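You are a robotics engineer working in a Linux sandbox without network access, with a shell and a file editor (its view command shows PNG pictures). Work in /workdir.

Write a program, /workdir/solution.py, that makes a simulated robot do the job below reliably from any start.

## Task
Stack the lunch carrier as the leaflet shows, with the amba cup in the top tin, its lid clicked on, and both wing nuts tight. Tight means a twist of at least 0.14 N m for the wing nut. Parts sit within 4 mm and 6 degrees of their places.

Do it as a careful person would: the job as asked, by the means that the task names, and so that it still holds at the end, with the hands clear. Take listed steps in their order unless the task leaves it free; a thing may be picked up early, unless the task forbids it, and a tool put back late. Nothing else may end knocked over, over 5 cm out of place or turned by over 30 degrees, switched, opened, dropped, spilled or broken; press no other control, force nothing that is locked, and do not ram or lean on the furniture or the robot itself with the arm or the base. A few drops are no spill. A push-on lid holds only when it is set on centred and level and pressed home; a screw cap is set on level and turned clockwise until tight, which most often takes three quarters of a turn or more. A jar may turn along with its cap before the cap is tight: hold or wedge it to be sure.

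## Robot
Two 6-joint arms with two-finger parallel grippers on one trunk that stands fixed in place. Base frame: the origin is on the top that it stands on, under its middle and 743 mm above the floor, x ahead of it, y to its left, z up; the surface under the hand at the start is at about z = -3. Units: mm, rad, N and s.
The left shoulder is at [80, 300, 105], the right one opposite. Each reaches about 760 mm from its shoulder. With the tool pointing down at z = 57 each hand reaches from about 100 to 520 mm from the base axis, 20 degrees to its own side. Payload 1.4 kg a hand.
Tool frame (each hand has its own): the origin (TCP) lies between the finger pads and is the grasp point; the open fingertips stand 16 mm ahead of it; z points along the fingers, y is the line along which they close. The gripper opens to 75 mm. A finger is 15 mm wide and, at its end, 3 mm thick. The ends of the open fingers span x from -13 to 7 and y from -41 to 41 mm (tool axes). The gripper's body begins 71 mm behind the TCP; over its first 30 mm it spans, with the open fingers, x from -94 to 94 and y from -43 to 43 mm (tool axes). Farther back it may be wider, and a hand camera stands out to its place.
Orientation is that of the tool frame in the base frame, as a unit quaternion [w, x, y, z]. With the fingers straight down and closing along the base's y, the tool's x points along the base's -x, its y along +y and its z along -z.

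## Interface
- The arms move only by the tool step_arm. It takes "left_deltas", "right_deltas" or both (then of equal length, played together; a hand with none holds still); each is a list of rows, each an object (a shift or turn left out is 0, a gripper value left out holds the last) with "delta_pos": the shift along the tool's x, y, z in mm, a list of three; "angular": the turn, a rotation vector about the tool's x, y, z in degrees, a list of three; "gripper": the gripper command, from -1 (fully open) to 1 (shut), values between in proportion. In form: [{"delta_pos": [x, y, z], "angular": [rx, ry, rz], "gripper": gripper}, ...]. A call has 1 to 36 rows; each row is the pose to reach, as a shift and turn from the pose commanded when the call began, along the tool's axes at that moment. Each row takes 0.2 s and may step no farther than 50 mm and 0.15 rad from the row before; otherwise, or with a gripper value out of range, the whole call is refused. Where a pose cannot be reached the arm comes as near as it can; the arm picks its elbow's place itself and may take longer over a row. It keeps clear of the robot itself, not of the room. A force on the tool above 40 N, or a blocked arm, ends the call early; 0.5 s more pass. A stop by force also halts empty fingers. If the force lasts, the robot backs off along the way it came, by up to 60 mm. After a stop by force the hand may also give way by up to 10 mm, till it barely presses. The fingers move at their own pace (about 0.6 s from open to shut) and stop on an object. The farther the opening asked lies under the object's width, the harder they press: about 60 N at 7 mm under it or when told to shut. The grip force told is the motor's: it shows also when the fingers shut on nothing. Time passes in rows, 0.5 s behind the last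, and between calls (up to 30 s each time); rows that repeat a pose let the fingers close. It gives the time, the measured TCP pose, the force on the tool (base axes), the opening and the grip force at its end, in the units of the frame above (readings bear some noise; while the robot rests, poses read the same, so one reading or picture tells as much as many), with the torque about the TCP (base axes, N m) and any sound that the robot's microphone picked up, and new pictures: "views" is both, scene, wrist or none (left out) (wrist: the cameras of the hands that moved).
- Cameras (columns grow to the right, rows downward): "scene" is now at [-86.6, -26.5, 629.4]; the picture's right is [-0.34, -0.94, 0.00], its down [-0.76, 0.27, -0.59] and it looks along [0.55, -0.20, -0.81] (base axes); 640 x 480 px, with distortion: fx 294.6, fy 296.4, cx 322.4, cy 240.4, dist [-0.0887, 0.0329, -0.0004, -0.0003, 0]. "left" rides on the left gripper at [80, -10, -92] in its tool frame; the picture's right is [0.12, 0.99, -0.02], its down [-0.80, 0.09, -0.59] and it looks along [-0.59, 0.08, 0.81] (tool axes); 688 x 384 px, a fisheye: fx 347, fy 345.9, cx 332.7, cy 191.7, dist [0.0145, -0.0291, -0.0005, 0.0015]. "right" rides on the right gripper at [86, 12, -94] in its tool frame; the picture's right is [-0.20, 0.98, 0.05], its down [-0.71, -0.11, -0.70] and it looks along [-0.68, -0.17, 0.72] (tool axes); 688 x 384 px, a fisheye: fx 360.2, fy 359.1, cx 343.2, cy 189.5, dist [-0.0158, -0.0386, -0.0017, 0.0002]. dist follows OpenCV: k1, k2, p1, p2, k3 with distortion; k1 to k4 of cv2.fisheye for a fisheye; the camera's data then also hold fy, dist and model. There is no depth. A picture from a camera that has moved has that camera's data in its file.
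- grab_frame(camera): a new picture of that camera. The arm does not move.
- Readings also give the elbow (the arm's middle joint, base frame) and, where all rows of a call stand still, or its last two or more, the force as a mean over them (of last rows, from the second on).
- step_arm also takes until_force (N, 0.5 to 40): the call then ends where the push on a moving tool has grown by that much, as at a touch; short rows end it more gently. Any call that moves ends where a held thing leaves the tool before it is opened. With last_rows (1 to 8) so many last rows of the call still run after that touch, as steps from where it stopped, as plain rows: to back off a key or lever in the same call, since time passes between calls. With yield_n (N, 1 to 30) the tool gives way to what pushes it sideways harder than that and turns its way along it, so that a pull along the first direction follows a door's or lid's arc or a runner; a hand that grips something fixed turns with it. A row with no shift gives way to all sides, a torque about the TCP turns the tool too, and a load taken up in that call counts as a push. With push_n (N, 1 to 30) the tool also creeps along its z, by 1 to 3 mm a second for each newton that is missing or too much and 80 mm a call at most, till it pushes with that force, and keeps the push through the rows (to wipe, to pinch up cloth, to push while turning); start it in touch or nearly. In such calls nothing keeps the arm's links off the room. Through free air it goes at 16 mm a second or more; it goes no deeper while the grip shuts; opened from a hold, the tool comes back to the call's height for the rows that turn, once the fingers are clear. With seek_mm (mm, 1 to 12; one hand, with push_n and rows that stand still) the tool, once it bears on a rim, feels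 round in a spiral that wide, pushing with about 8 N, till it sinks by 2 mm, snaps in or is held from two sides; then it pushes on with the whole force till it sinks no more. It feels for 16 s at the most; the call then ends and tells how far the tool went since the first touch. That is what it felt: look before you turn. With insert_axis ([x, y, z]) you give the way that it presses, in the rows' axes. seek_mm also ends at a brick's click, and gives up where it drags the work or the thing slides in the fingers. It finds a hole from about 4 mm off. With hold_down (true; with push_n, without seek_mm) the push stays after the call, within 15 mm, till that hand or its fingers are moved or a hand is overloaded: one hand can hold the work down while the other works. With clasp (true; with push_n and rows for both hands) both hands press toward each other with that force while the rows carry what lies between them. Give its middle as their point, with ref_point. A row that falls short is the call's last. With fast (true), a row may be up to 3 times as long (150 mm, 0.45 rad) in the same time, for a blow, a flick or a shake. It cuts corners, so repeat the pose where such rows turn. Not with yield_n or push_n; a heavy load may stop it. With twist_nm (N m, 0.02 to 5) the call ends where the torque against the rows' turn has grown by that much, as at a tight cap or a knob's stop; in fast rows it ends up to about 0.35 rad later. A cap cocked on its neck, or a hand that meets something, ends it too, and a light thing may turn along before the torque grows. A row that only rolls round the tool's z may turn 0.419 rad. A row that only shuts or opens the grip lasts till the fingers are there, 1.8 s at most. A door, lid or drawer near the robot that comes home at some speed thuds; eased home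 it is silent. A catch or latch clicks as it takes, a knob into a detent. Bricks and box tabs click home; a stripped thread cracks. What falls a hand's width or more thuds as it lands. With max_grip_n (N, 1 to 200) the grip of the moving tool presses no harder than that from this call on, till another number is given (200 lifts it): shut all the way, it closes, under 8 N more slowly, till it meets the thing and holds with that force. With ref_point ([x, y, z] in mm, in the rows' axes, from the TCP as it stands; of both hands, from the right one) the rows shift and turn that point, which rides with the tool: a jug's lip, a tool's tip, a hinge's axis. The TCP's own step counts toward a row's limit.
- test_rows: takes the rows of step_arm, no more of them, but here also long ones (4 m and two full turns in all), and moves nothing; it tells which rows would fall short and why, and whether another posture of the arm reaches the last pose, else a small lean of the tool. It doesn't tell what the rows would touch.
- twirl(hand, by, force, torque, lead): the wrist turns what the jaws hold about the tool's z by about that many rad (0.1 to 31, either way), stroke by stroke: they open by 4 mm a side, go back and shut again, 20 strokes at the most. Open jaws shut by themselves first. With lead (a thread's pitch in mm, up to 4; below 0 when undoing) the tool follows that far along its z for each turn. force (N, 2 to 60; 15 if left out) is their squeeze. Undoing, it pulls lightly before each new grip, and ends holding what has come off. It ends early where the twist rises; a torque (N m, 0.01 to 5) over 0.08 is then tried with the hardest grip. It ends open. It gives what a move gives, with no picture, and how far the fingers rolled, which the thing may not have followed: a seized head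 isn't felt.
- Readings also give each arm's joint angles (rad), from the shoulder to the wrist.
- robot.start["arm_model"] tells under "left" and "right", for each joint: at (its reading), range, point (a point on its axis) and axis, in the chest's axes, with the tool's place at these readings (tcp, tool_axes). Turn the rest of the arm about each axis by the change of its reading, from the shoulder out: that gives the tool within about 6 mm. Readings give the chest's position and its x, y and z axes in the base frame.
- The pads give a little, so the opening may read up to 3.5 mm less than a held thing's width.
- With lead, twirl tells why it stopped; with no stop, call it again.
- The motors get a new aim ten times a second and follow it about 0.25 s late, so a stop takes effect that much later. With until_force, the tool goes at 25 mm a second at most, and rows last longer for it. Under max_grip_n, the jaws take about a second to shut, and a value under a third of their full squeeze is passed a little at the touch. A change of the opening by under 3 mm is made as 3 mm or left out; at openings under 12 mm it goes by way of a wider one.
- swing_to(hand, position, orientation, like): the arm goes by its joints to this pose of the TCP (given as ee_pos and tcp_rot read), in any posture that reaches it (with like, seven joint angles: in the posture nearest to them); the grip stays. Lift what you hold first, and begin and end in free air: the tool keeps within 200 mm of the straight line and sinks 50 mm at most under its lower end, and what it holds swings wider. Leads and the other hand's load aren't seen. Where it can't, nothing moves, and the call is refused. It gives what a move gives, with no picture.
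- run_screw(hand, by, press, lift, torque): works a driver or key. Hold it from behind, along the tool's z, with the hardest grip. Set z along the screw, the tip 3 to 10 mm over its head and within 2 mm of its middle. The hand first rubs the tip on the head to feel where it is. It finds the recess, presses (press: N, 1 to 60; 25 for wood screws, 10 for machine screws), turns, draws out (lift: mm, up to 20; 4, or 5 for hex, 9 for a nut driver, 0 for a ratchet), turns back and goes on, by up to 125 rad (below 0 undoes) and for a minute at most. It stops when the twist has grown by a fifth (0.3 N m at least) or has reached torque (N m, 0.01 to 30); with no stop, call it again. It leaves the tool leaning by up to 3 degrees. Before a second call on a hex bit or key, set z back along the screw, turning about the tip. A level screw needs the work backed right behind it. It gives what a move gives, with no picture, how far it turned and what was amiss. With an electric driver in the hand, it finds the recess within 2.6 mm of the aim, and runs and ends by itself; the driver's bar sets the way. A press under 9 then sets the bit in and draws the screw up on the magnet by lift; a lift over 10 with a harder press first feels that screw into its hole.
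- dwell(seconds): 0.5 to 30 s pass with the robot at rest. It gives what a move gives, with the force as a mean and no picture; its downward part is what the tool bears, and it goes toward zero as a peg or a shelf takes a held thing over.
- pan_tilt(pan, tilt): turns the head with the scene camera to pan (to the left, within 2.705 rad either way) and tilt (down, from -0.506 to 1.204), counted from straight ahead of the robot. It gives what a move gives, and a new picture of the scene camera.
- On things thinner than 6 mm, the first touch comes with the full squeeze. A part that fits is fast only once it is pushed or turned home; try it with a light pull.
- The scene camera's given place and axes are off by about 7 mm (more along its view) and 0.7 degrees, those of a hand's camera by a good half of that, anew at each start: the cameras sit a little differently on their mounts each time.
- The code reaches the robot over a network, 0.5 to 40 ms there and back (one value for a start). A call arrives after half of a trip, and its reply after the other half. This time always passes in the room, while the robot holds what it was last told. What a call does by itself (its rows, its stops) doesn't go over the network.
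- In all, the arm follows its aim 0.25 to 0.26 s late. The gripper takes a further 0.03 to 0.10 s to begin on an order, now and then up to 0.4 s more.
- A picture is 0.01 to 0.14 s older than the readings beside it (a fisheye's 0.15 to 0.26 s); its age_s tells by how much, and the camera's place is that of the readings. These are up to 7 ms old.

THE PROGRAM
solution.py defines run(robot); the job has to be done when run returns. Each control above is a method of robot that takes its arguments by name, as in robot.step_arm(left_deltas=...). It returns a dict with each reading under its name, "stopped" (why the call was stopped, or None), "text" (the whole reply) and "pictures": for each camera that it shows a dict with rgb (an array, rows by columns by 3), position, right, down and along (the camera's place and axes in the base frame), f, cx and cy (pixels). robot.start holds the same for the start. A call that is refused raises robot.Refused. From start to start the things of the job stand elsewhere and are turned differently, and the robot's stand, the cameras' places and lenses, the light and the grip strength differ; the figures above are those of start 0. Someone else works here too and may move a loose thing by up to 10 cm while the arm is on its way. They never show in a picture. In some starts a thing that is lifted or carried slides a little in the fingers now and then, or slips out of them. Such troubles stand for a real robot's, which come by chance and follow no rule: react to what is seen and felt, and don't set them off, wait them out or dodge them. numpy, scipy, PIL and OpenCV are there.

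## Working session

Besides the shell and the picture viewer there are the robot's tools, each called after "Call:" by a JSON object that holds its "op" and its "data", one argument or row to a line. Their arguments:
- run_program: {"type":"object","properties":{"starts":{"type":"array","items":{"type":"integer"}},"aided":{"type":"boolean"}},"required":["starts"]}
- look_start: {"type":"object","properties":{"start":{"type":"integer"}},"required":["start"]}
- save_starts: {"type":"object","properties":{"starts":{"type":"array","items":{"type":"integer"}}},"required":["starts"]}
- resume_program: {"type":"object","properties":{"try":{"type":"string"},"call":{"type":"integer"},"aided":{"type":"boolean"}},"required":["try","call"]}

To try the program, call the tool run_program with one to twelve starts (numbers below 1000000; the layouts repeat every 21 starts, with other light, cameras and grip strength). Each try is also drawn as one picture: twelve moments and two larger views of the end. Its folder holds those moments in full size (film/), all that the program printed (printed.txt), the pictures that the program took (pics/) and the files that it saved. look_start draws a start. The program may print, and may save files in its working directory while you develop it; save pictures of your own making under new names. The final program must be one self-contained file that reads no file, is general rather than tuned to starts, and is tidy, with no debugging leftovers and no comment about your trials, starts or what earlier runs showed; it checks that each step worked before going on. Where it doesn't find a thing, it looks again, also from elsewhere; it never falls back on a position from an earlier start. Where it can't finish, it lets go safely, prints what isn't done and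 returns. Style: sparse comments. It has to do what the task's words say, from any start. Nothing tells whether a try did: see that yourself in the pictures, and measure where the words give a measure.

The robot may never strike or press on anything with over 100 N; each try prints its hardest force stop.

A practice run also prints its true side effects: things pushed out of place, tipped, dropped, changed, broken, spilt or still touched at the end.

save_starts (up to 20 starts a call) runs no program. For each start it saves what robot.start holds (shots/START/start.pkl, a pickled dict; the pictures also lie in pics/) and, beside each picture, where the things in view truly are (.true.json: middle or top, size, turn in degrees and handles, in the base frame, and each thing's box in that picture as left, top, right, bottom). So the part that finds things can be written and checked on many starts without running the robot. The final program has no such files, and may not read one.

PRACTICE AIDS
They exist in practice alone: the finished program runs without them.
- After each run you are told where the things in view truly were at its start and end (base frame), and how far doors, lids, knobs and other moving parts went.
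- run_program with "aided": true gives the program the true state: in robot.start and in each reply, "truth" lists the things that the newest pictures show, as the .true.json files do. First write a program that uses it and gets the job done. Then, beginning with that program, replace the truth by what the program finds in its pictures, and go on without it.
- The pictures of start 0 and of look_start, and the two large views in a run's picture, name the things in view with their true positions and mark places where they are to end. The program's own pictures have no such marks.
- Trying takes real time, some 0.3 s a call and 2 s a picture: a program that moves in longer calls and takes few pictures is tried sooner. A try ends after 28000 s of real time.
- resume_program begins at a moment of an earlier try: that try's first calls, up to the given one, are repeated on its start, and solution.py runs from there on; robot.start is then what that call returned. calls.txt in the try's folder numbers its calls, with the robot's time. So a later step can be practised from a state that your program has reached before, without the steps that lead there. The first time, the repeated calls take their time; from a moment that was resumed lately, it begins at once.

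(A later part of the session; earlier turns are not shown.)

```bash
cd /workdir; ls; ls src dev nets /tmp/data; wc -l src/*; tail -3 train_b.log; pgrep -af train.py; du -sh /workdir
```

```text
dev
layouts.txt
m1.png
m2.png
nets
pics
plot_layouts.py
runs
shots
solution.py
src
start0
syn1.log
train_a.log
train_b.log
/tmp/data:
ckpt
det
logs
probe.pkl
real
syn

dev:
__pycache__
a2.py
a3.py
a4.py
a5.py
a6.py
a7.py
a8.py
armfit.py
armfit2.py
armfit3.py
build.py
cam.py
crop.py
devlib.py
diag.py
e1.py
e2.py
e3.py
e4.py
e5.py
e6.py
e7.py
e8.py
ed.py
exp_close.py
exp_collect.py
exp_fric.py
gauge.py
geo.py
h.py
hand_view.py
jumps.py
kin.py
leaf.py
leaf1.png
leaf2.png
logs.py
mech.py
mont.py
net.py
plot.py
sfm.py
snap.py
sol.py
synth.py
t1.log
t2.log
tr.sh
train.py
unpack.py
use.sh
v.py
view.py
weights.txt
zoom.py

nets:
a.npy
a_raw.npy
b.npy
b_raw.npy

src:
0_head.py
1_kin.py
2_vision.py
3_parts.py
4_world.py
5_plan.py
6_rig.py
7_grips.py
8_handling.py
9_job.py
   12 src/0_head.py
  173 src/1_kin.py
  120 src/2_vision.py
   68 src/3_parts.py
  299 src/4_world.py
  208 src/5_plan.py
  154 src/6_rig.py
   46 src/7_grips.py
  214 src/8_handling.py
  314 src/9_job.py
 1608 total
0.13 step 9019 heat 0.603 curve 0.333 pt 1.87 cv 0.83
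0.19 step 12282 heat 0.568 curve 0.307 pt 1.81 cv 0.81
0.20 step 12500 heat 0.562 curve 0.296 pt 1.81 cv 0.80
206M	/workdir
```

```bash
cd /workdir/src; cat 0_head* 1_kin* 2_vision* 3_parts*
```

```text
"""Stacks the lunch carrier with two soft arms, guided by the head and hand cameras."""
import base64
import lzma
from collections import namedtuple
from contextlib import contextmanager, suppress
from functools import partial

import numpy as np
from scipy.ndimage import maximum_filter
from scipy.spatial import cKDTree
from scipy.spatial.transform import Rotation

# Geometry and kinematics

SIDE = {"left": 1.0, "right": -1.0}
OTHER = {"left": "right", "right": "left"}
DOWN = np.diag([-1.0, 1.0, -1.0])
UP = np.array([0.0, 0.0, 1.0])
SHOULDER_Z, SHOULDER_OUT, UPPER_ARM, WRIST_DROP = 105.1, 20.0, 264.0, 74.0
FOREARM = np.array([245.0, 0.0, 60.0])
WRIST_IN_TOOL = np.array([-44.0, 0.0, -166.3])
JOINT_LOW = np.array([-2.58, -1.536, -1.536, -3.107, -1.536, -2.059])
JOINT_HIGH = np.array([2.58, 2.059, 1.483, -0.035, 1.536, 2.059])
LINK_MASSES = ((1.4, (0, 0, 130)), (1.0, (120, 0, 55)), (0.47, (20, 0, -55)), (0.4, (0, 0, -35)), (0.7, (-35, 0, -90)))


def norm(v):
    return np.sqrt((np.asarray(v) ** 2).sum(-1))


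def wrap(angle, period=2 * np.pi):
    return (angle + period / 2) % period - period / 2


def bearing(v):
    return np.arctan2(v[..., 1], v[..., 0])


def rot(axis, angle):
    angle = np.asarray(angle, float)
    i, j = (axis + 1) % 3, (axis + 2) % 3
    m = np.zeros(angle.shape + (3, 3))
    m[..., axis, axis] = 1
    m[..., i, i] = m[..., j, j] = np.cos(angle)
    m[..., j, i] = np.sin(angle)
    m[..., i, j] = -m[..., j, i]
    return m


def turn(vector):
    return Rotation.from_rotvec(vector.reshape(-1, 3)).as_matrix().reshape(*vector.shape, 3)


def turn_vector(r):
    return Rotation.from_matrix(r).as_rotvec()


def pose(p=(0, 0, 0), r=np.eye(3)):
    p, r = np.asarray(p, float), np.asarray(r, float)
    t = np.zeros(np.broadcast_shapes(p.shape[:-1], r.shape[:-2]) + (4, 4))
    t[..., :3, :3], t[..., :3, 3], t[..., 3, 3] = r, p, 1
    return t


def raised(height):
    return pose(np.multiply.outer(height, UP))


def spun(angle):
    return pose(r=rot(2, angle))


def inv(t):
    r = np.swapaxes(t[..., :3, :3], -1, -2)
    return pose(-(r @ t[..., :3, 3:])[..., 0], r)


def apply(t, points):
    shift = t[:3, 3] if t.ndim == 2 else t[..., None, :3, 3]
    return np.asarray(points) @ np.swapaxes(t[..., :3, :3], -1, -2) + shift


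def shifted(t, step):
    """The pose moved, and turned about its own origin, along the outer axes."""
    return pose(t[..., :3, 3] + step[..., :3], turn(step[..., 3:]) @ t[..., :3, :3])


def step_between(a, b):
    spin = turn_vector(b[..., :3, :3] @ np.swapaxes(a[..., :3, :3], -1, -2))
    return np.concatenate([b[..., :3, 3] - a[..., :3, 3], spin], -1)


def straight(a, b, mm, rad):
    step = step_between(a, b)
    count = int(max(norm(step[:3]) / mm, norm(step[3:]) / rad)) + 1
    return shifted(a, np.outer(np.arange(1, count + 1) / count, step))


def aim(heading, lean, roll=0.0):
    """Tool axes with the fingers leaning from straight down toward the heading."""
    return rot(2, heading) @ rot(1, -np.asarray(lean)) @ DOWN @ rot(2, roll)


def arm_base(hand):
    return np.array([60.0, 300.0 * SIDE[hand], SHOULDER_Z])


def links(hand, q):
    """Poses of the upper arm, forearm, wrist, hand and tool."""
    r = rot(2, q[..., 0])
    p = arm_base(hand) + SHOULDER_OUT * r[..., 0]
    out = []
    for axis, k, reach in ((1, 1, UP * UPPER_ARM), (1, 2, FOREARM), (1, 3, -UP * WRIST_DROP), (0, 4, UP * 0)):
        r = r @ rot(axis, q[..., k])
        out.append(pose(p, r))
        p = p + r @ reach
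    r = r @ rot(2, q[..., 5]) @ DOWN
    return out + [pose(p - r @ WRIST_IN_TOOL, r)]


def fk(hand, q):
    return links(hand, q)[-1]


def ik(hand, tool):
    """Joint angles for tool poses; NaN where they are out of reach."""
    r = tool[..., :3, :3]
    w = tool[..., :3, 3] + r @ WRIST_IN_TOOL - arm_base(hand)
    yaw = bearing(w)
    m = rot(2, -yaw) @ r @ DOWN
    pitch = wrap(np.arctan2(m[..., 0, 2], m[..., 2, 2]) + 0.8) - 0.8
    x = norm(w[..., :2]) - SHOULDER_OUT + WRIST_DROP * np.sin(pitch)
    z = w[..., 2] + WRIST_DROP * np.cos(pitch)
    fore = norm(FOREARM)
    with np.errstate(invalid="ignore"):
        bend = np.arccos((x ** 2 + z ** 2 - UPPER_ARM ** 2 - fore ** 2) / (2 * UPPER_ARM * fore))
    shoulder = np.arctan2(x, z) - np.arctan2(fore * np.sin(bend), UPPER_ARM + fore * np.cos(bend))
    elbow = bend - np.arctan2(FOREARM[0], FOREARM[2])
    return np.stack([yaw, shoulder, elbow, pitch - shoulder - elbow,
                     -np.arcsin(np.clip(m[..., 1, 2], -1, 1)), bearing(m[..., 1, 1::-1])], -1)


def joint_room(q):
    """Distance to the nearest joint stop or singular posture, in rad."""
    room = np.minimum(q - JOINT_LOW, JOINT_HIGH - q).min(-1)
    fore = q[..., 1] + q[..., 2]
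    out = (SHOULDER_OUT + UPPER_ARM * np.sin(q[..., 1]) + FOREARM[0] * np.cos(fore) + FOREARM[2] * np.sin(fore)
           - WRIST_DROP * np.sin(fore + q[..., 3]))
    limits = [room, (q[..., 2] + 1.1) / 2, (out - 90) / 200, 1.4 - np.abs(q[..., 4])]
    return np.nan_to_num(np.min(limits, 0), nan=-1.0)


def joint_lines(hand, frames):
    """Directions of the six joint axes and a point on each."""
    pitch, wrist = frames[0][..., :3, 1], frames[3]
    axes = [np.broadcast_to(UP, pitch.shape), pitch, pitch, pitch, wrist[..., :3, 0], wrist[..., :3, 2]]
    points = [np.broadcast_to(arm_base(hand), pitch.shape)] + [frames[i][..., :3, 3] for i in (0, 1, 2, 3, 3)]
    return np.stack(axes, -2), np.stack(points, -2)


def jacobian(hand, q, point):
    axes, points = joint_lines(hand, links(hand, q))
    return np.hstack([np.cross(axes, point - points), axes]).T


def gravity(hand, q, load):
    """Joint torques from the arm's own weight, and from a load (mass, place in the tool), in N m."""
    frames = links(hand, q)
    axes, points = joint_lines(hand, frames)

    def torque(link, mass, place):
        centre = frames[link][..., :3, :3] @ np.asarray(place, float) + frames[link][..., :3, 3]
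        about = (np.cross(centre[..., None, :] - points, -9.81e-3 * mass * UP) * axes).sum(-1)
        return about * (np.arange(6) <= link + 1)

    return sum(torque(i, *link) for i, link in enumerate(LINK_MASSES)), torque(4, *load)


def read_joints(hand, reply):
    a, s = reply[hand + "_joint angles"], SIDE[hand]
    q = np.array([-s * a[0], a[1], a[3] - np.pi / 2, a[4] - np.pi / 2, s * (a[5] - np.pi / 2), s * a[6]])
    tip = fk(hand, q)[:3, 3]
    jac = jacobian(hand, q, tip)[:3]
    return q + jac.T @ np.linalg.solve(jac @ jac.T + 1e4 * np.eye(3), reply[hand + "_ee_pos"] - tip)

# Cameras and the detector

TINS = ("red", "green", "blue", "cream")
POINT_CLASSES = TINS + ("ear", "tip", "foot", "frame", "knob", "eye", "gripend", "grip", "cup", "cap", "well",
                        "nut", "wing", "hub", "finger", "block", "corner")
CLASSES = POINT_CLASSES + ("rim", "rod", "plate", "cuprim", "capedge", "board")


class Lens:
    def __init__(self, picture):
        self.focal = np.array([picture["f"], picture["fy"]])
        self.centre = np.array([picture["cx"], picture["cy"]])
        self.dist = picture["dist"]
        self.fisheye = picture["model"] == "fisheye"
        self.size = np.array(picture["rgb"].shape[1::-1])

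    def pixel(self, p):
        k = self.dist
        if self.fisheye:
            r = norm(p[..., :2]) + 1e-9
            angle = np.arctan2(r, p[..., 2])
            u = np.minimum(angle, 1.3) ** 2
            flat = p[..., :2] * (angle * np.polyval([*k[3::-1], 1], u) / r)[..., None]
        else:
            x, y = np.moveaxis(p[..., :2] / np.maximum(p[..., 2:], 1e-3), -1, 0)
            u = np.minimum(x * x + y * y, 4)
            g = np.polyval([k[4], k[1], k[0], 1], u)
            flat = np.stack([x * g + 2 * k[2] * x * y + k[3] * (u + 2 * x * x),
                             y * g + 2 * k[3] * x * y + k[2] * (u + 2 * y * y)], -1)
        return flat * self.focal + self.centre

    def ray(self, pixel):
        flat = (pixel - self.centre) / self.focal
        for _ in range(12):
            r = norm(flat)[..., None] + 1e-9
            angle = r if self.fisheye else np.arctan(r)
            ray = np.concatenate([flat * np.sin(angle) / r, np.cos(angle)], -1)
            flat = flat + (pixel - self.pixel(ray)) / self.focal
        return ray

    def shows(self, p, border=0):
        pixel = self.pixel(p)
        return (p[..., 2] > 0.53 * norm(p)) & ((pixel > border) & (pixel < self.size - border)).all(-1)


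def camera_pose(picture):
    u, _, v = np.linalg.svd(np.stack([picture["right"], picture["down"], picture["along"]], 1))
    return pose(picture["position"], u @ v)


class Detector:
    """A small U-Net that marks the parts' key points and outlines."""
    DOWNWARD, UPWARD = (1, 2, 2, 2, 1), (1, 1, 2)

    def __init__(self):
        data, self.layers = lzma.decompress(base64.b85decode("".join(WEIGHTS.split()))), []
        while data:
            rows, columns = map(int, np.frombuffer(data, "<u2", 2))
            step, bias = np.frombuffer(data, "<f2", 2 * columns, 4).astype(np.float32).reshape(2, -1)
            codes = np.frombuffer(data, np.int8, rows * columns, 4 + 4 * columns).reshape(rows, columns)
            self.layers.append((codes * step, bias))
            data = data[4 + (4 + rows) * columns:]

    @staticmethod
    def dense(x, layer):
        return (x.reshape(-1, x.shape[-1]) @ layer[0] + layer[1]).reshape(*x.shape[:-1], -1)

    @staticmethod
    def residual(x, layer):
        h, w, c = x.shape
        flat = np.pad(x, ((1, 2), (1, 1), (0, 0))).reshape(-1, c)
        out = sum(flat[k // 3 * (w + 2) + k % 3:][:h * (w + 2)] @ layer[0][k * c:k * c + c] for k in range(9))
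        return np.maximum(x + out.reshape(h, w + 2, c)[:, :w] + layer[1], 0)

    def features(self, rgb):
        x = 2 * np.sqrt(np.pad(rgb, ((0, -rgb.shape[0] % 32), (0, -rgb.shape[1] % 32), (0, 0)))
                        / np.float32(rgb.mean() + 5)) - 2
        x = np.lib.stride_tricks.sliding_window_view(np.pad(x, ((1, 1), (1, 1), (0, 0)), "edge"), (4, 4, 3))
        x = x[::2, ::2].reshape(len(x) // 2 + 1, -1, 48)
        layers, skips = iter(self.layers), []
        for level, depth in enumerate(self.DOWNWARD):
            if level:
                h, w, c = x.shape
                x = x.reshape(h // 2, 2, w // 2, -1).swapaxes(1, 2).reshape(h // 2, w // 2, -1)
            x = np.maximum(self.dense(x, next(layers)), 0)
            for _ in range(depth):
                x = self.residual(x, next(layers))
            skips.append(x)
        for skip, depth in zip(skips[-2::-1], self.UPWARD):
            x = self.dense(x, next(layers)).reshape(*x.shape[:2], 2, -1).swapaxes(1, 2).reshape(skip.shape)
            x = np.maximum(x + skip, 0)
            for _ in range(depth):
                x = self.residual(x, next(layers))
        return np.maximum(self.dense(x, next(layers)), 0)

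    def __call__(self, rgb, upside_down):
        """Rows of class, column, row, score and spread in pixels."""
        features = self.features(rgb[::-1, ::-1] if upside_down else rgb)
        heat = 1 / (1 + np.exp(-np.clip(self.dense(features, self.layers[-2]), -20, 20)))
        row, column, kind = np.nonzero(heat > 0.15)
        if not len(row):
            return np.zeros((0, 5))
        vote = self.dense(features[row, column], self.layers[-1]).reshape(len(row), -1, 3)[np.arange(len(row)), kind]
        pixel = np.c_[column, row] * 4 + 1.5 + 3 * vote[:, :2]
        if upside_down:
            pixel = np.array(rgb.shape[1::-1]) - 1 - pixel
        score, spread = heat[row, column, kind], np.exp(vote[:, 2])
        votes = np.c_[kind, pixel, score, spread]
        on_curve = kind >= len(POINT_CLASSES)
        found = [*votes[on_curve & (score > 0.5) & (norm(vote[:, :2]) < 0.6)]]
        free = ~on_curve
        peaks = np.nonzero(free & (score > 0.25) & (score == maximum_filter(heat, (3, 3, 1))[row, column, kind]))[0]
        for i in peaks[np.argsort(-score[peaks])]:
            if free[i]:
                near = free & (kind == kind[i]) & (norm(pixel - pixel[i]) < 2.5 + 1.5 * spread[i])
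                centre = np.average(pixel[near], 0, (score[near] / spread[near]) ** 2)
                found.append([kind[i], *centre, score[i], spread[i]])
                free &= ~near
        return np.reshape(found, (-1, 5))

# The parts, in mm at scale 1, with the origin in the middle of the underside

NUTS = ("nut", "second nut")
ROD_X, ROD_TOP, PLATE_TOP = 67.0, 220.7, 6.0
TIN_RADIUS, TIN_HEIGHT, TIN_PITCH, EAR_Z, EAR_HALF = 54.7, 45.6, 42.0, 31.5, 3.5
GRIP_Z, WING_Z = 43.0, 15.0


def ring(radius, z, count=72):
    return rot(2, np.linspace(0, 2 * np.pi, count))[..., 0] * radius + UP * z


def pair(label, x, y, z):
    return [(label, (x, y, z)), (label, (-x, -y, z))]


def solid(radius, low, high, x=0.0, y=0.0, half=(0.0, 0.0), hollow=False):
    """An upright prism over a rectangle with rounded corners, or only its wall."""
    return x, y, (low + high) / 2, *half, (high - low) / 2, radius, hollow


class Part:
    def __init__(self, marks, lines, solids, mass=0.0, rest=np.eye(4)):
        self.marks, self.lines, self.solids, self.mass, self.rest = marks, lines, np.array(solids, float), mass, rest
        shell = []
        for x, y, z, a, b, c, radius, _ in self.solids:
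            outline = ring(1.0, 0, 13 if max(a, b, radius) > 15 else 5)[1:]
            outline = outline * radius + np.sign(outline.round(3)) * (a, b, 0) + (x, y, z)
            shell += [outline + UP * dz for dz in np.linspace(-c, c, int(c / 15) + 2)]
        self.shell = np.concatenate(shell)

    def distance(self, points):
        s = self.solids
        off = np.abs(points[..., None, :] - s[:, :3]) - s[:, 3:6]
        across = np.hypot(np.maximum(off[..., 0], 0), np.maximum(off[..., 1], 0)) - s[:, 6]
        across = np.where(s[:, 7] > 0, np.abs(across) - 1.5, across)
        outside = np.hypot(np.maximum(across, 0), np.maximum(off[..., 2], 0))
        return (outside + np.minimum(np.maximum(across, off[..., 2]), 0)).min(-1)


def tin(colour, food_top, extra=()):
    ears = [solid(11.5, EAR_Z - EAR_HALF, EAR_Z + EAR_HALF, x) for x in (ROD_X, -ROD_X)]
    return Part([(colour, (0, 0, TIN_HEIGHT)), *pair("ear", ROD_X, 0, EAR_Z), *extra],
                [("rim", ring(TIN_RADIUS, TIN_HEIGHT))],
                [solid(TIN_RADIUS, 0, 46, hollow=True), solid(TIN_RADIUS, 0, food_top), *ears], 0.4)


NUT = Part([("nut", (0, 0, 8)), ("hub", (0, 0, 0)), *pair("wing", 12, 0, WING_Z)], [],
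           [solid(6.5, 0, 10), solid(1.7, 5, 18.4, half=(14, 0))], rest=pose((0, 8, 6.5), rot(0, np.pi / 2)))
PARTS = {
    "frame": Part([("frame", (0, 0, PLATE_TOP)), *pair("tip", ROD_X, 0, ROD_TOP), *pair("foot", ROD_X, 0, PLATE_TOP)],
                  [("plate", ring(59.7, PLATE_TOP - 0.3)),
                   *[("rod", np.linspace((x, 0, 9), (x, 0, ROD_TOP - 2), 50)) for x in (ROD_X, -ROD_X)]],
                  [solid(60, 0, PLATE_TOP), solid(11, 0, PLATE_TOP, half=(ROD_X, 0)),
                   solid(2.8, 0, ROD_TOP, ROD_X), solid(2.8, 0, ROD_TOP, -ROD_X)], 0.4),
    "red": tin("red", 29), "green": tin("green", 29), "blue": tin("blue", 29),
    "cream": tin("cream", 14, [("well", (0, 0, 14))]),
    "cup": Part([("cup", (0, 0, 27))], [("cuprim", ring(20.2, 27, 48))], [solid(21, 0, 27)], 0.04),
    "cap": Part([("cap", (0, 0, 9.4))], [("capedge", ring(24.3, 9.2, 48))], [solid(24.5, 0, 9.4)]),
    "lid": Part([("knob", (0, 0, 30))], [("plate", ring(56, 4.6))],
                [solid(56, 0, 7), solid(36, 0, 13), solid(13, 0, 30)], 0.12),
    "handle": Part([("grip", (0, 0, GRIP_Z)), *pair("eye", ROD_X, 0, 2), *pair("gripend", 0, 32, GRIP_Z)], [],
                   [solid(11, 0, 4, half=(ROD_X, 0)), solid(7, 0, 4, half=(0, 41)), solid(3, 0, 46, y=42),
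                    solid(3, 0, 46, y=-42), solid(8, 35, 51, half=(0, 26))], 0.1),
    NUTS[0]: NUT, NUTS[1]: NUT,
    "block": Part(pair("block", 44, 0, 16), [], [solid(4, 0, 44, half=(51, 18))]),
}
```

```bash
cd /workdir/src; cat 4_world*
```

```text
# What is where: one Kalman filter over the arms' errors, the cameras' mounts and the parts

def spread(mm, rad):
    return np.r_[np.broadcast_to(mm, 3), np.broadcast_to(rad, 3)]


def on_table(mm, rad):
    return spread((mm, mm, 0.2), (0.003, 0.003, rad))


class World:
    ARM_PRIOR = {
        "offset": ((0, 8, 4, 0, 0, 0), (7, 14, 13, 45, 40, 40)),
        "flex": ((0, 0.6, 0.3, 6, 17, 10), (0.1, 0.8, 1.5, 5, 7, 10)),
        "play": ((2.3, 0.8, 0.6, 1.3, 1.5, 1.7), (1, 0.8, 0.8, 1, 1, 1.2)),
        "drift": (0, (2, 2, 2, 4, 4, 4)),
    }
    PLAY = 0.004

    def __init__(self, start):
        self.detect = Detector()
        self.lens = {name: Lens(picture) for name, picture in start["pictures"].items()}
        self.q = {hand: read_joints(hand, start) for hand in SIDE}
        self.gap = {hand: start[hand + "_finger_gap"] for hand in SIDE}
        self.slack = {hand: np.zeros(6) for hand in SIDE}
        self.mount = {hand: inv(fk(hand, self.q[hand])) @ camera_pose(start["pictures"][hand]) for hand in SIDE}
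        self.head = camera_pose(start["pictures"]["scene"])
        self.parent, self.local, self.board_points = {}, {}, np.zeros((0, 3))
        blocks = {"scale": (0.97, [0.035]), "table": (-4, [5]),
                  "head": (0, spread(6, 0.012)), "shake": (0, spread(1, 0.003))}
        for hand in SIDE:
            blocks[hand, "mount"] = 0, spread((3, 3, 6), 0.007)
            blocks[hand, "base"] = 0, spread(20, (0.012, 0.025, 0.002))
            for name, (mean, sigma) in self.ARM_PRIOR.items():
                blocks[hand, name] = np.multiply(mean, 1e-3), np.multiply(sigma, 1e-3)
        blocks.update({name: (0, np.ones(6)) for name in PARTS})
        ends = np.cumsum([len(sigma) for _, sigma in blocks.values()])
        self.slot = {name: slice(end - len(block[1]), end) for (name, block), end in zip(blocks.items(), ends)}
        self.x = np.concatenate([np.broadcast_to(mean, len(sigma)) for mean, sigma in blocks.values()])
        self.cov = np.diag(np.concatenate([sigma for _, sigma in blocks.values()]) ** 2)
        for hand in SIDE:
            self.trust_reading(hand)

    def trust_reading(self, hand):
        """Low in front of its shoulder a hand is within millimetres of its reading, whatever the joints' errors."""
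        spots = np.array([(300, 300, 30), (500, 300, 30), (400, 100, 30), (400, 500, 30)]) * (1, SIDE[hand], 1)
        tries = np.vstack([self.x, self.x + 1e-5 * np.eye(len(self.x))])
        miss = (self.tool(hand, ik(hand, pose(spots, DOWN)), tries[:, None])[..., :3, 3] - spots).reshape(len(tries), -1)
        jac = (miss[1:] - miss[0]).T / 1e-5
        gain = self.cov @ jac.T @ np.linalg.inv(jac @ self.cov @ jac.T + np.diag(np.square([2.5] * 6 + [15, 30, 3] * 2)))
        self.x, self.cov = self.x - gain @ miss[0], self.cov - gain @ jac @ self.cov

    @property
    def scale(self):
        return self.x[self.slot["scale"]][0]

    @property
    def table(self):
        return self.x[self.slot["table"]][0]

    def held(self, hand):
        return next((name for name, parent in self.parent.items() if parent == hand), None)

    def load(self, hand):
        name = self.held(hand)
        return (PARTS[name].mass, apply(self.local[name], 20 * UP)) if name else (0.0, UP)

    def joint_error(self, hand, q, x=None):
        x = self.x if x is None else x
        offset, flex, play, drift = (x[..., self.slot[hand, name]] for name in self.ARM_PRIOR)
        return offset + flex * sum(gravity(hand, q, self.load(hand))) + play * self.slack[hand] + drift

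    def stand(self, hand, x=None):
        """How the whole arm lies off its supposed place."""
        x = self.x if x is None else x
        return shifted(pose(arm_base(hand)), x[..., self.slot[hand, "base"]]) @ pose(-arm_base(hand))

    def tool(self, hand, q, x=None):
        return self.stand(hand, x) @ fk(hand, q + self.joint_error(hand, q, x))

    def joints(self, hand, tool):
        """The readings at which the tool truly stands at these poses."""
        q = ik(hand, inv(self.stand(hand)) @ tool)
        return q - self.joint_error(hand, q)

    def jacobian(self, hand, point):
        q = self.q[hand]
        return jacobian(hand, q + self.joint_error(hand, q), apply(inv(self.stand(hand)), point))

    def pose(self, name, x=None):
        x = self.x if x is None else x
        if name == "table":
            return raised(x[..., self.slot[name]][..., 0])
        if name in SIDE:
            return self.tool(name, self.q[name], x)
        return self.pose(self.parent[name], x) @ shifted(self.local[name], x[..., self.slot[name]])

    def relative(self, name, to):
        return inv(self.pose(to)) @ self.pose(name)

    def camera(self, name, x=None):
        x = self.x if x is None else x
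        if name == "scene":
            return self.head @ shifted(pose(), x[..., self.slot["head"]] + x[..., self.slot["shake"]])
        return self.pose(name, x) @ self.mount[name] @ shifted(pose(), x[..., self.slot[name, "mount"]])

    def fade(self, block, keep, sigma):
        slot = self.slot[block]
        self.x[slot] *= keep
        self.cov[slot] *= np.reshape(keep, (-1, 1))
        self.cov[:, slot] *= keep
        self.cov[slot, slot] += np.diag(np.square(sigma))

    def put(self, name, parent, local, sigma):
        self.parent[name], self.local[name] = parent, local
        self.fade(name, 0.0, sigma)

    def attach(self, name, parent, sigma):
        self.put(name, parent, self.relative(name, parent), sigma)

    def thread(self, name):
        """Take the nut to sit square on its rod, at about the height and turn believed."""
        nut = self.relative(name, "frame")
        place = pose((np.sign(nut[0, 3]) * ROD_X * self.scale, 0, nut[2, 3]), rot(2, bearing(nut[:3, 0])))
        self.put(name, "frame", place, spread((0.2, 0.2, 1), (0.01, 0.01, 0.3)))

    def on_cap(self, point):
        return self.parent.get("cap") == "table" and norm(point[:2] - self.pose("cap")[:2, 3]) < 29

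    def lay(self, name, place, yaw, mm, rad):
        """Take the part to rest on the table, or a nut on the cap."""
        height = 9 * self.scale if name in NUTS and self.on_cap(place) else 0
        local = pose((*place[:2], height), rot(2, yaw)) @ PARTS[name].rest
        sigma = on_table(mm, rad) + (spread((0, 0, 3), (0.1, 0.1, 0)) if name in NUTS + ("block",) else 0)
        self.put(name, "table", local, sigma)

    def settle(self, name, mm, rad):
        flat = self.pose(name) @ inv(PARTS[name].rest)
        self.lay(name, flat[:3, 3], bearing(flat[:3, 0]), mm, rad)

    @contextmanager
    def supposing(self):
        saved = self.x.copy(), self.cov.copy(), dict(self.parent), dict(self.local)
        yield
        self.x, self.cov, self.parent, self.local = saved

    def doubt(self, name, sigma):
        self.fade(name, 1.0, sigma)

    def forget(self, name):
        self.parent.pop(name, None)

    def read(self, reply):
        for hand in SIDE:
            q = read_joints(hand, reply)
            step, self.q[hand], self.gap[hand] = q - self.q[hand], q, reply[hand + "_finger_gap"]
            self.slack[hand] = np.clip(self.slack[hand] - step / self.PLAY, -1, 1)
            keep = np.exp(-np.abs(step) / 0.6 - min(norm(step) * 5, 0.06))
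            self.fade((hand, "drift"), keep, np.multiply(self.ARM_PRIOR["drift"][1], 1e-3) * np.sqrt(1 - keep ** 2))

    def model(self):
        """Owner, class, place and outline number of everything that a picture may show."""
        rows = []
        for hand in SIDE:
            rows += [(hand, "finger", (1, s * (self.gap[hand] / 2 + 1.3), 15.5), -1) for s in (1, -1)]
        for name in self.parent:
            rows += [(name, label, point, -1) for label, point in PARTS[name].marks]
            for label, line in PARTS[name].lines:
                rows += [(name, label, point, len(rows)) for point in line]
        owner, label, place, outline = zip(*rows)
        return np.array(owner), np.array([CLASSES.index(c) for c in label]), np.array(place), np.array(outline)

    def project(self, camera, owner, place, x):
        """Pixels, their derivatives by the state, pixels per mm, and which lie ahead of the camera."""
        tries = np.vstack([x, x + 1e-5 * np.eye(len(x))])
        view, points = inv(self.camera(camera, tries)), np.zeros((len(tries), len(place), 3))
        for name in set(owner.tolist()):
            size = 1.0 if name in SIDE else tries[:, self.slot["scale"], None]
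            points[:, owner == name] = apply(view @ self.pose(name, tries), place[owner == name] * size)
        lens, at = self.lens[camera], points[0]
        pixel = lens.pixel(at)
        slope = np.stack([lens.pixel(at + d) - pixel for d in 1e-3 * np.eye(3)], -1) / 1e-3
        jac = slope @ (points[1:] - at).transpose(1, 2, 0) / 1e-5
        return pixel, jac, lens.focal[0] / norm(at), lens.shows(at, -60)

    def drop_ray(self, camera, pixel, height):
        eye = self.camera(camera)
        ray = self.lens[camera].ray(pixel) @ eye[:3, :3].T
        return eye[:3, 3] + ray * (self.table + height * self.scale - eye[2, 3]) / np.minimum(ray[..., 2:], -1e-3)

    def match_points(self, camera, found):
        """Pair key points with detections, the surest first; also the state that they suggest."""
        owner, label, place, outline = self.model()
        marks = np.nonzero(outline < 0)[0]
        pixel, jac, zoom, ahead = self.project(camera, owner[marks], place[marks], self.x)
        i, j = np.nonzero((label[marks, None] == found[:, 0]) & ahead[:, None])
        shift, cov, pairs = np.zeros(len(self.x)), self.cov, []
        while len(i):
            miss = found[j, 1:3] - pixel[i] - jac[i] @ shift
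            noise = 2 * point_noise(found[j], zoom[i])[:, None, None] ** 2 * np.eye(2)
            scatter = ((jac.reshape(-1, len(shift)) @ cov).reshape(jac.shape) @ jac.swapaxes(1, 2))[i] + noise
            far = (miss * np.linalg.solve(scatter, miss[..., None])[..., 0]).sum(-1)
            like = found[j, 3] ** 2 * (1 + far / 8) ** -5 / np.sqrt(np.linalg.det(scatter))
            share = like / (np.bincount(i, like)[i] + np.bincount(j, like)[j] - like + 2e-5)
            best = np.argmax(np.where(far < 20, share, 0))
            if far[best] >= 20 or share[best] < 0.55:
                break
            gain = cov @ jac[i[best]].T @ np.linalg.inv(scatter[best])
            shift, cov = shift + gain @ miss[best], cov - gain @ jac[i[best]] @ cov
            pairs.append((marks[i[best]], j[best]))
            rest = (i != i[best]) & (j != j[best])
            i, j = i[rest], j[rest]
        return np.array(pairs, int).reshape(-1, 2), self.x + shift, cov

    def discover(self, camera, found):
        """Put loose parts where the picture shows them, if that explains it clearly better."""
        pairs = self.match_points(camera, found)[0]
        taken = np.full(len(found), "", object)
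        taken[pairs[:, 1]] = self.model()[0][pairs[:, 0]]
        lens, eye = self.lens[camera], self.camera(camera)
        yaws = np.arange(0, 2 * np.pi, 0.07)
        for name in sorted(PARTS, key=self.parent.__contains__):
            if self.parent.get(name, "table") != "table" or name in self.parent.values():
                continue
            labels = np.array([CLASSES.index(c) for c, _ in PARTS[name].marks])
            shape = apply(PARTS[name].rest, [p for _, p in PARTS[name].marks]) * self.scale
            score = found[:, 3] * ((taken == "") | (taken == name))
            best = score[taken == name].sum() + 0.45, None
            for row in np.nonzero((found[:, 0] == labels[0]) & (score > 0.45))[0]:
                spot = self.drop_ray(camera, found[row, 1:3], shape[0, 2] / self.scale)
                far = norm(spot - eye[:3, 3])
                strayed = name in self.parent and norm(spot - self.pose(name)[:3, 3]) > 150
                if strayed or not on_the_bench(spot) or eye[2, 3] - spot[2] < 0.3 * far:
                    continue
                points = spot + apply(spun(yaws), shape - shape[0])
                miss = norm(lens.pixel(apply(inv(eye), points))[:, :, None] - found[:, 1:3])
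                slop = 1.5 + (2 + 0.06 * norm(shape - shape[0])[:, None]) * lens.focal[0] / far
                fit = (np.exp(-(miss / slop) ** 2 / 2) * score * (labels[:, None] == found[:, 0])).max(-1).sum(-1)
                if fit.max() > best[0]:
                    yaw = yaws[fit.argmax()]
                    best = fit.max(), (row, spot - rot(2, yaw) @ shape[0], yaw, fit.max() - score[row] > 0.25)
            if best[1]:
                row, place, yaw, turned = best[1]
                self.lay(name, place, yaw, 15, 0.2 if turned else 0.9)
                taken[row] = name

    def see(self, camera, picture):
        """Fit the state to a picture. Gives how much of each part was recognised."""
        found = self.detect(picture["rgb"], camera in SIDE)
        if camera == "scene":
            self.head = camera_pose(picture)
            self.fade("shake", 0.0, spread(1, 0.003))
        self.discover(camera, found)
        pairs, x, cov = self.match_points(camera, found)
        owner, label, place, outline = self.model()
        i, j = pairs.T
        edge = found[(found[:, 0] >= len(POINT_CLASSES)) & (found[:, 0] != CLASSES.index("board"))]
        edge = edge[::len(edge) // 500 + 1]
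        for _ in range(5):
            pixel, jac, zoom, ahead = self.project(camera, owner, place, x)
            sigma = point_noise(found[j], zoom[i])
            miss = found[j, 1:3] - pixel[i]
            trust = 1 / (1 + (norm(miss) / sigma) ** 2 / 6)
            k, e, normal = match_outlines(edge, pixel, label, outline, ahead)
            gap = ((edge[e, 1:3] - pixel[k]) * normal).sum(-1)
            across = (normal[:, None] @ jac[k])[:, 0]
            blur = point_noise(edge[e], zoom[k]) ** 2
            close = np.exp(-gap ** 2 / (12 * blur + 12 * ((across @ cov) * across).sum(-1)))
            count = np.bincount(outline[k], close, len(owner))[outline[k]]
            rows = np.vstack([jac[i].reshape(-1, len(x)), across])
            weight = np.r_[np.repeat(trust / sigma ** 2, 2), close / blur * count / (30 + count ** 2 / 12)]
            cov = np.linalg.solve(np.eye(len(x)) + self.cov @ (rows.T * weight) @ rows, self.cov)
            x = self.x + cov @ (rows.T * weight) @ (np.r_[miss.ravel(), gap] + rows @ (x - self.x))
        self.x, self.cov = x, (cov + cov.T) / 2
        if camera == "scene":
            foot = self.drop_ray(camera, found[found[:, 0] == CLASSES.index("board"), 1:3], 0)
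            self.board_points = np.vstack([self.board_points, foot[on_the_bench(foot)]])
        return {name: (trust * found[j, 3])[owner[i] == name].sum() + min(close[owner[k] == name].sum() / 25, 2)
                for name in PARTS}


def on_the_bench(point):
    return (np.abs(point[..., 0] - 350) < 480) & (np.abs(point[..., 1]) < 860)


def point_noise(found, zoom):
    return np.sqrt(0.1 + found[:, 4] ** 2 + (0.3 * zoom) ** 2)


def match_outlines(edge, pixel, label, outline, ahead):
    """The nearest outline piece of its class for each edge point: piece, point and the piece's normal."""
    pieces = np.nonzero((outline[:-1] >= 0) & (outline[:-1] == outline[1:]) & ahead[:-1] & ahead[1:])[0]
    middle = (pixel[pieces] + pixel[pieces + 1]) / 2
    far, nearest = cKDTree(np.c_[label[pieces] * 1e3, middle]).query(edge[:, :3] * (1e3, 1, 1))
    points = np.nonzero(far < 40)[0]
    pieces = pieces[nearest[points]]
    along = pixel[pieces + 1] - pixel[pieces]
    return pieces, points, along[:, ::-1] * (1, -1) / (norm(along)[:, None] + 1e-9)
```

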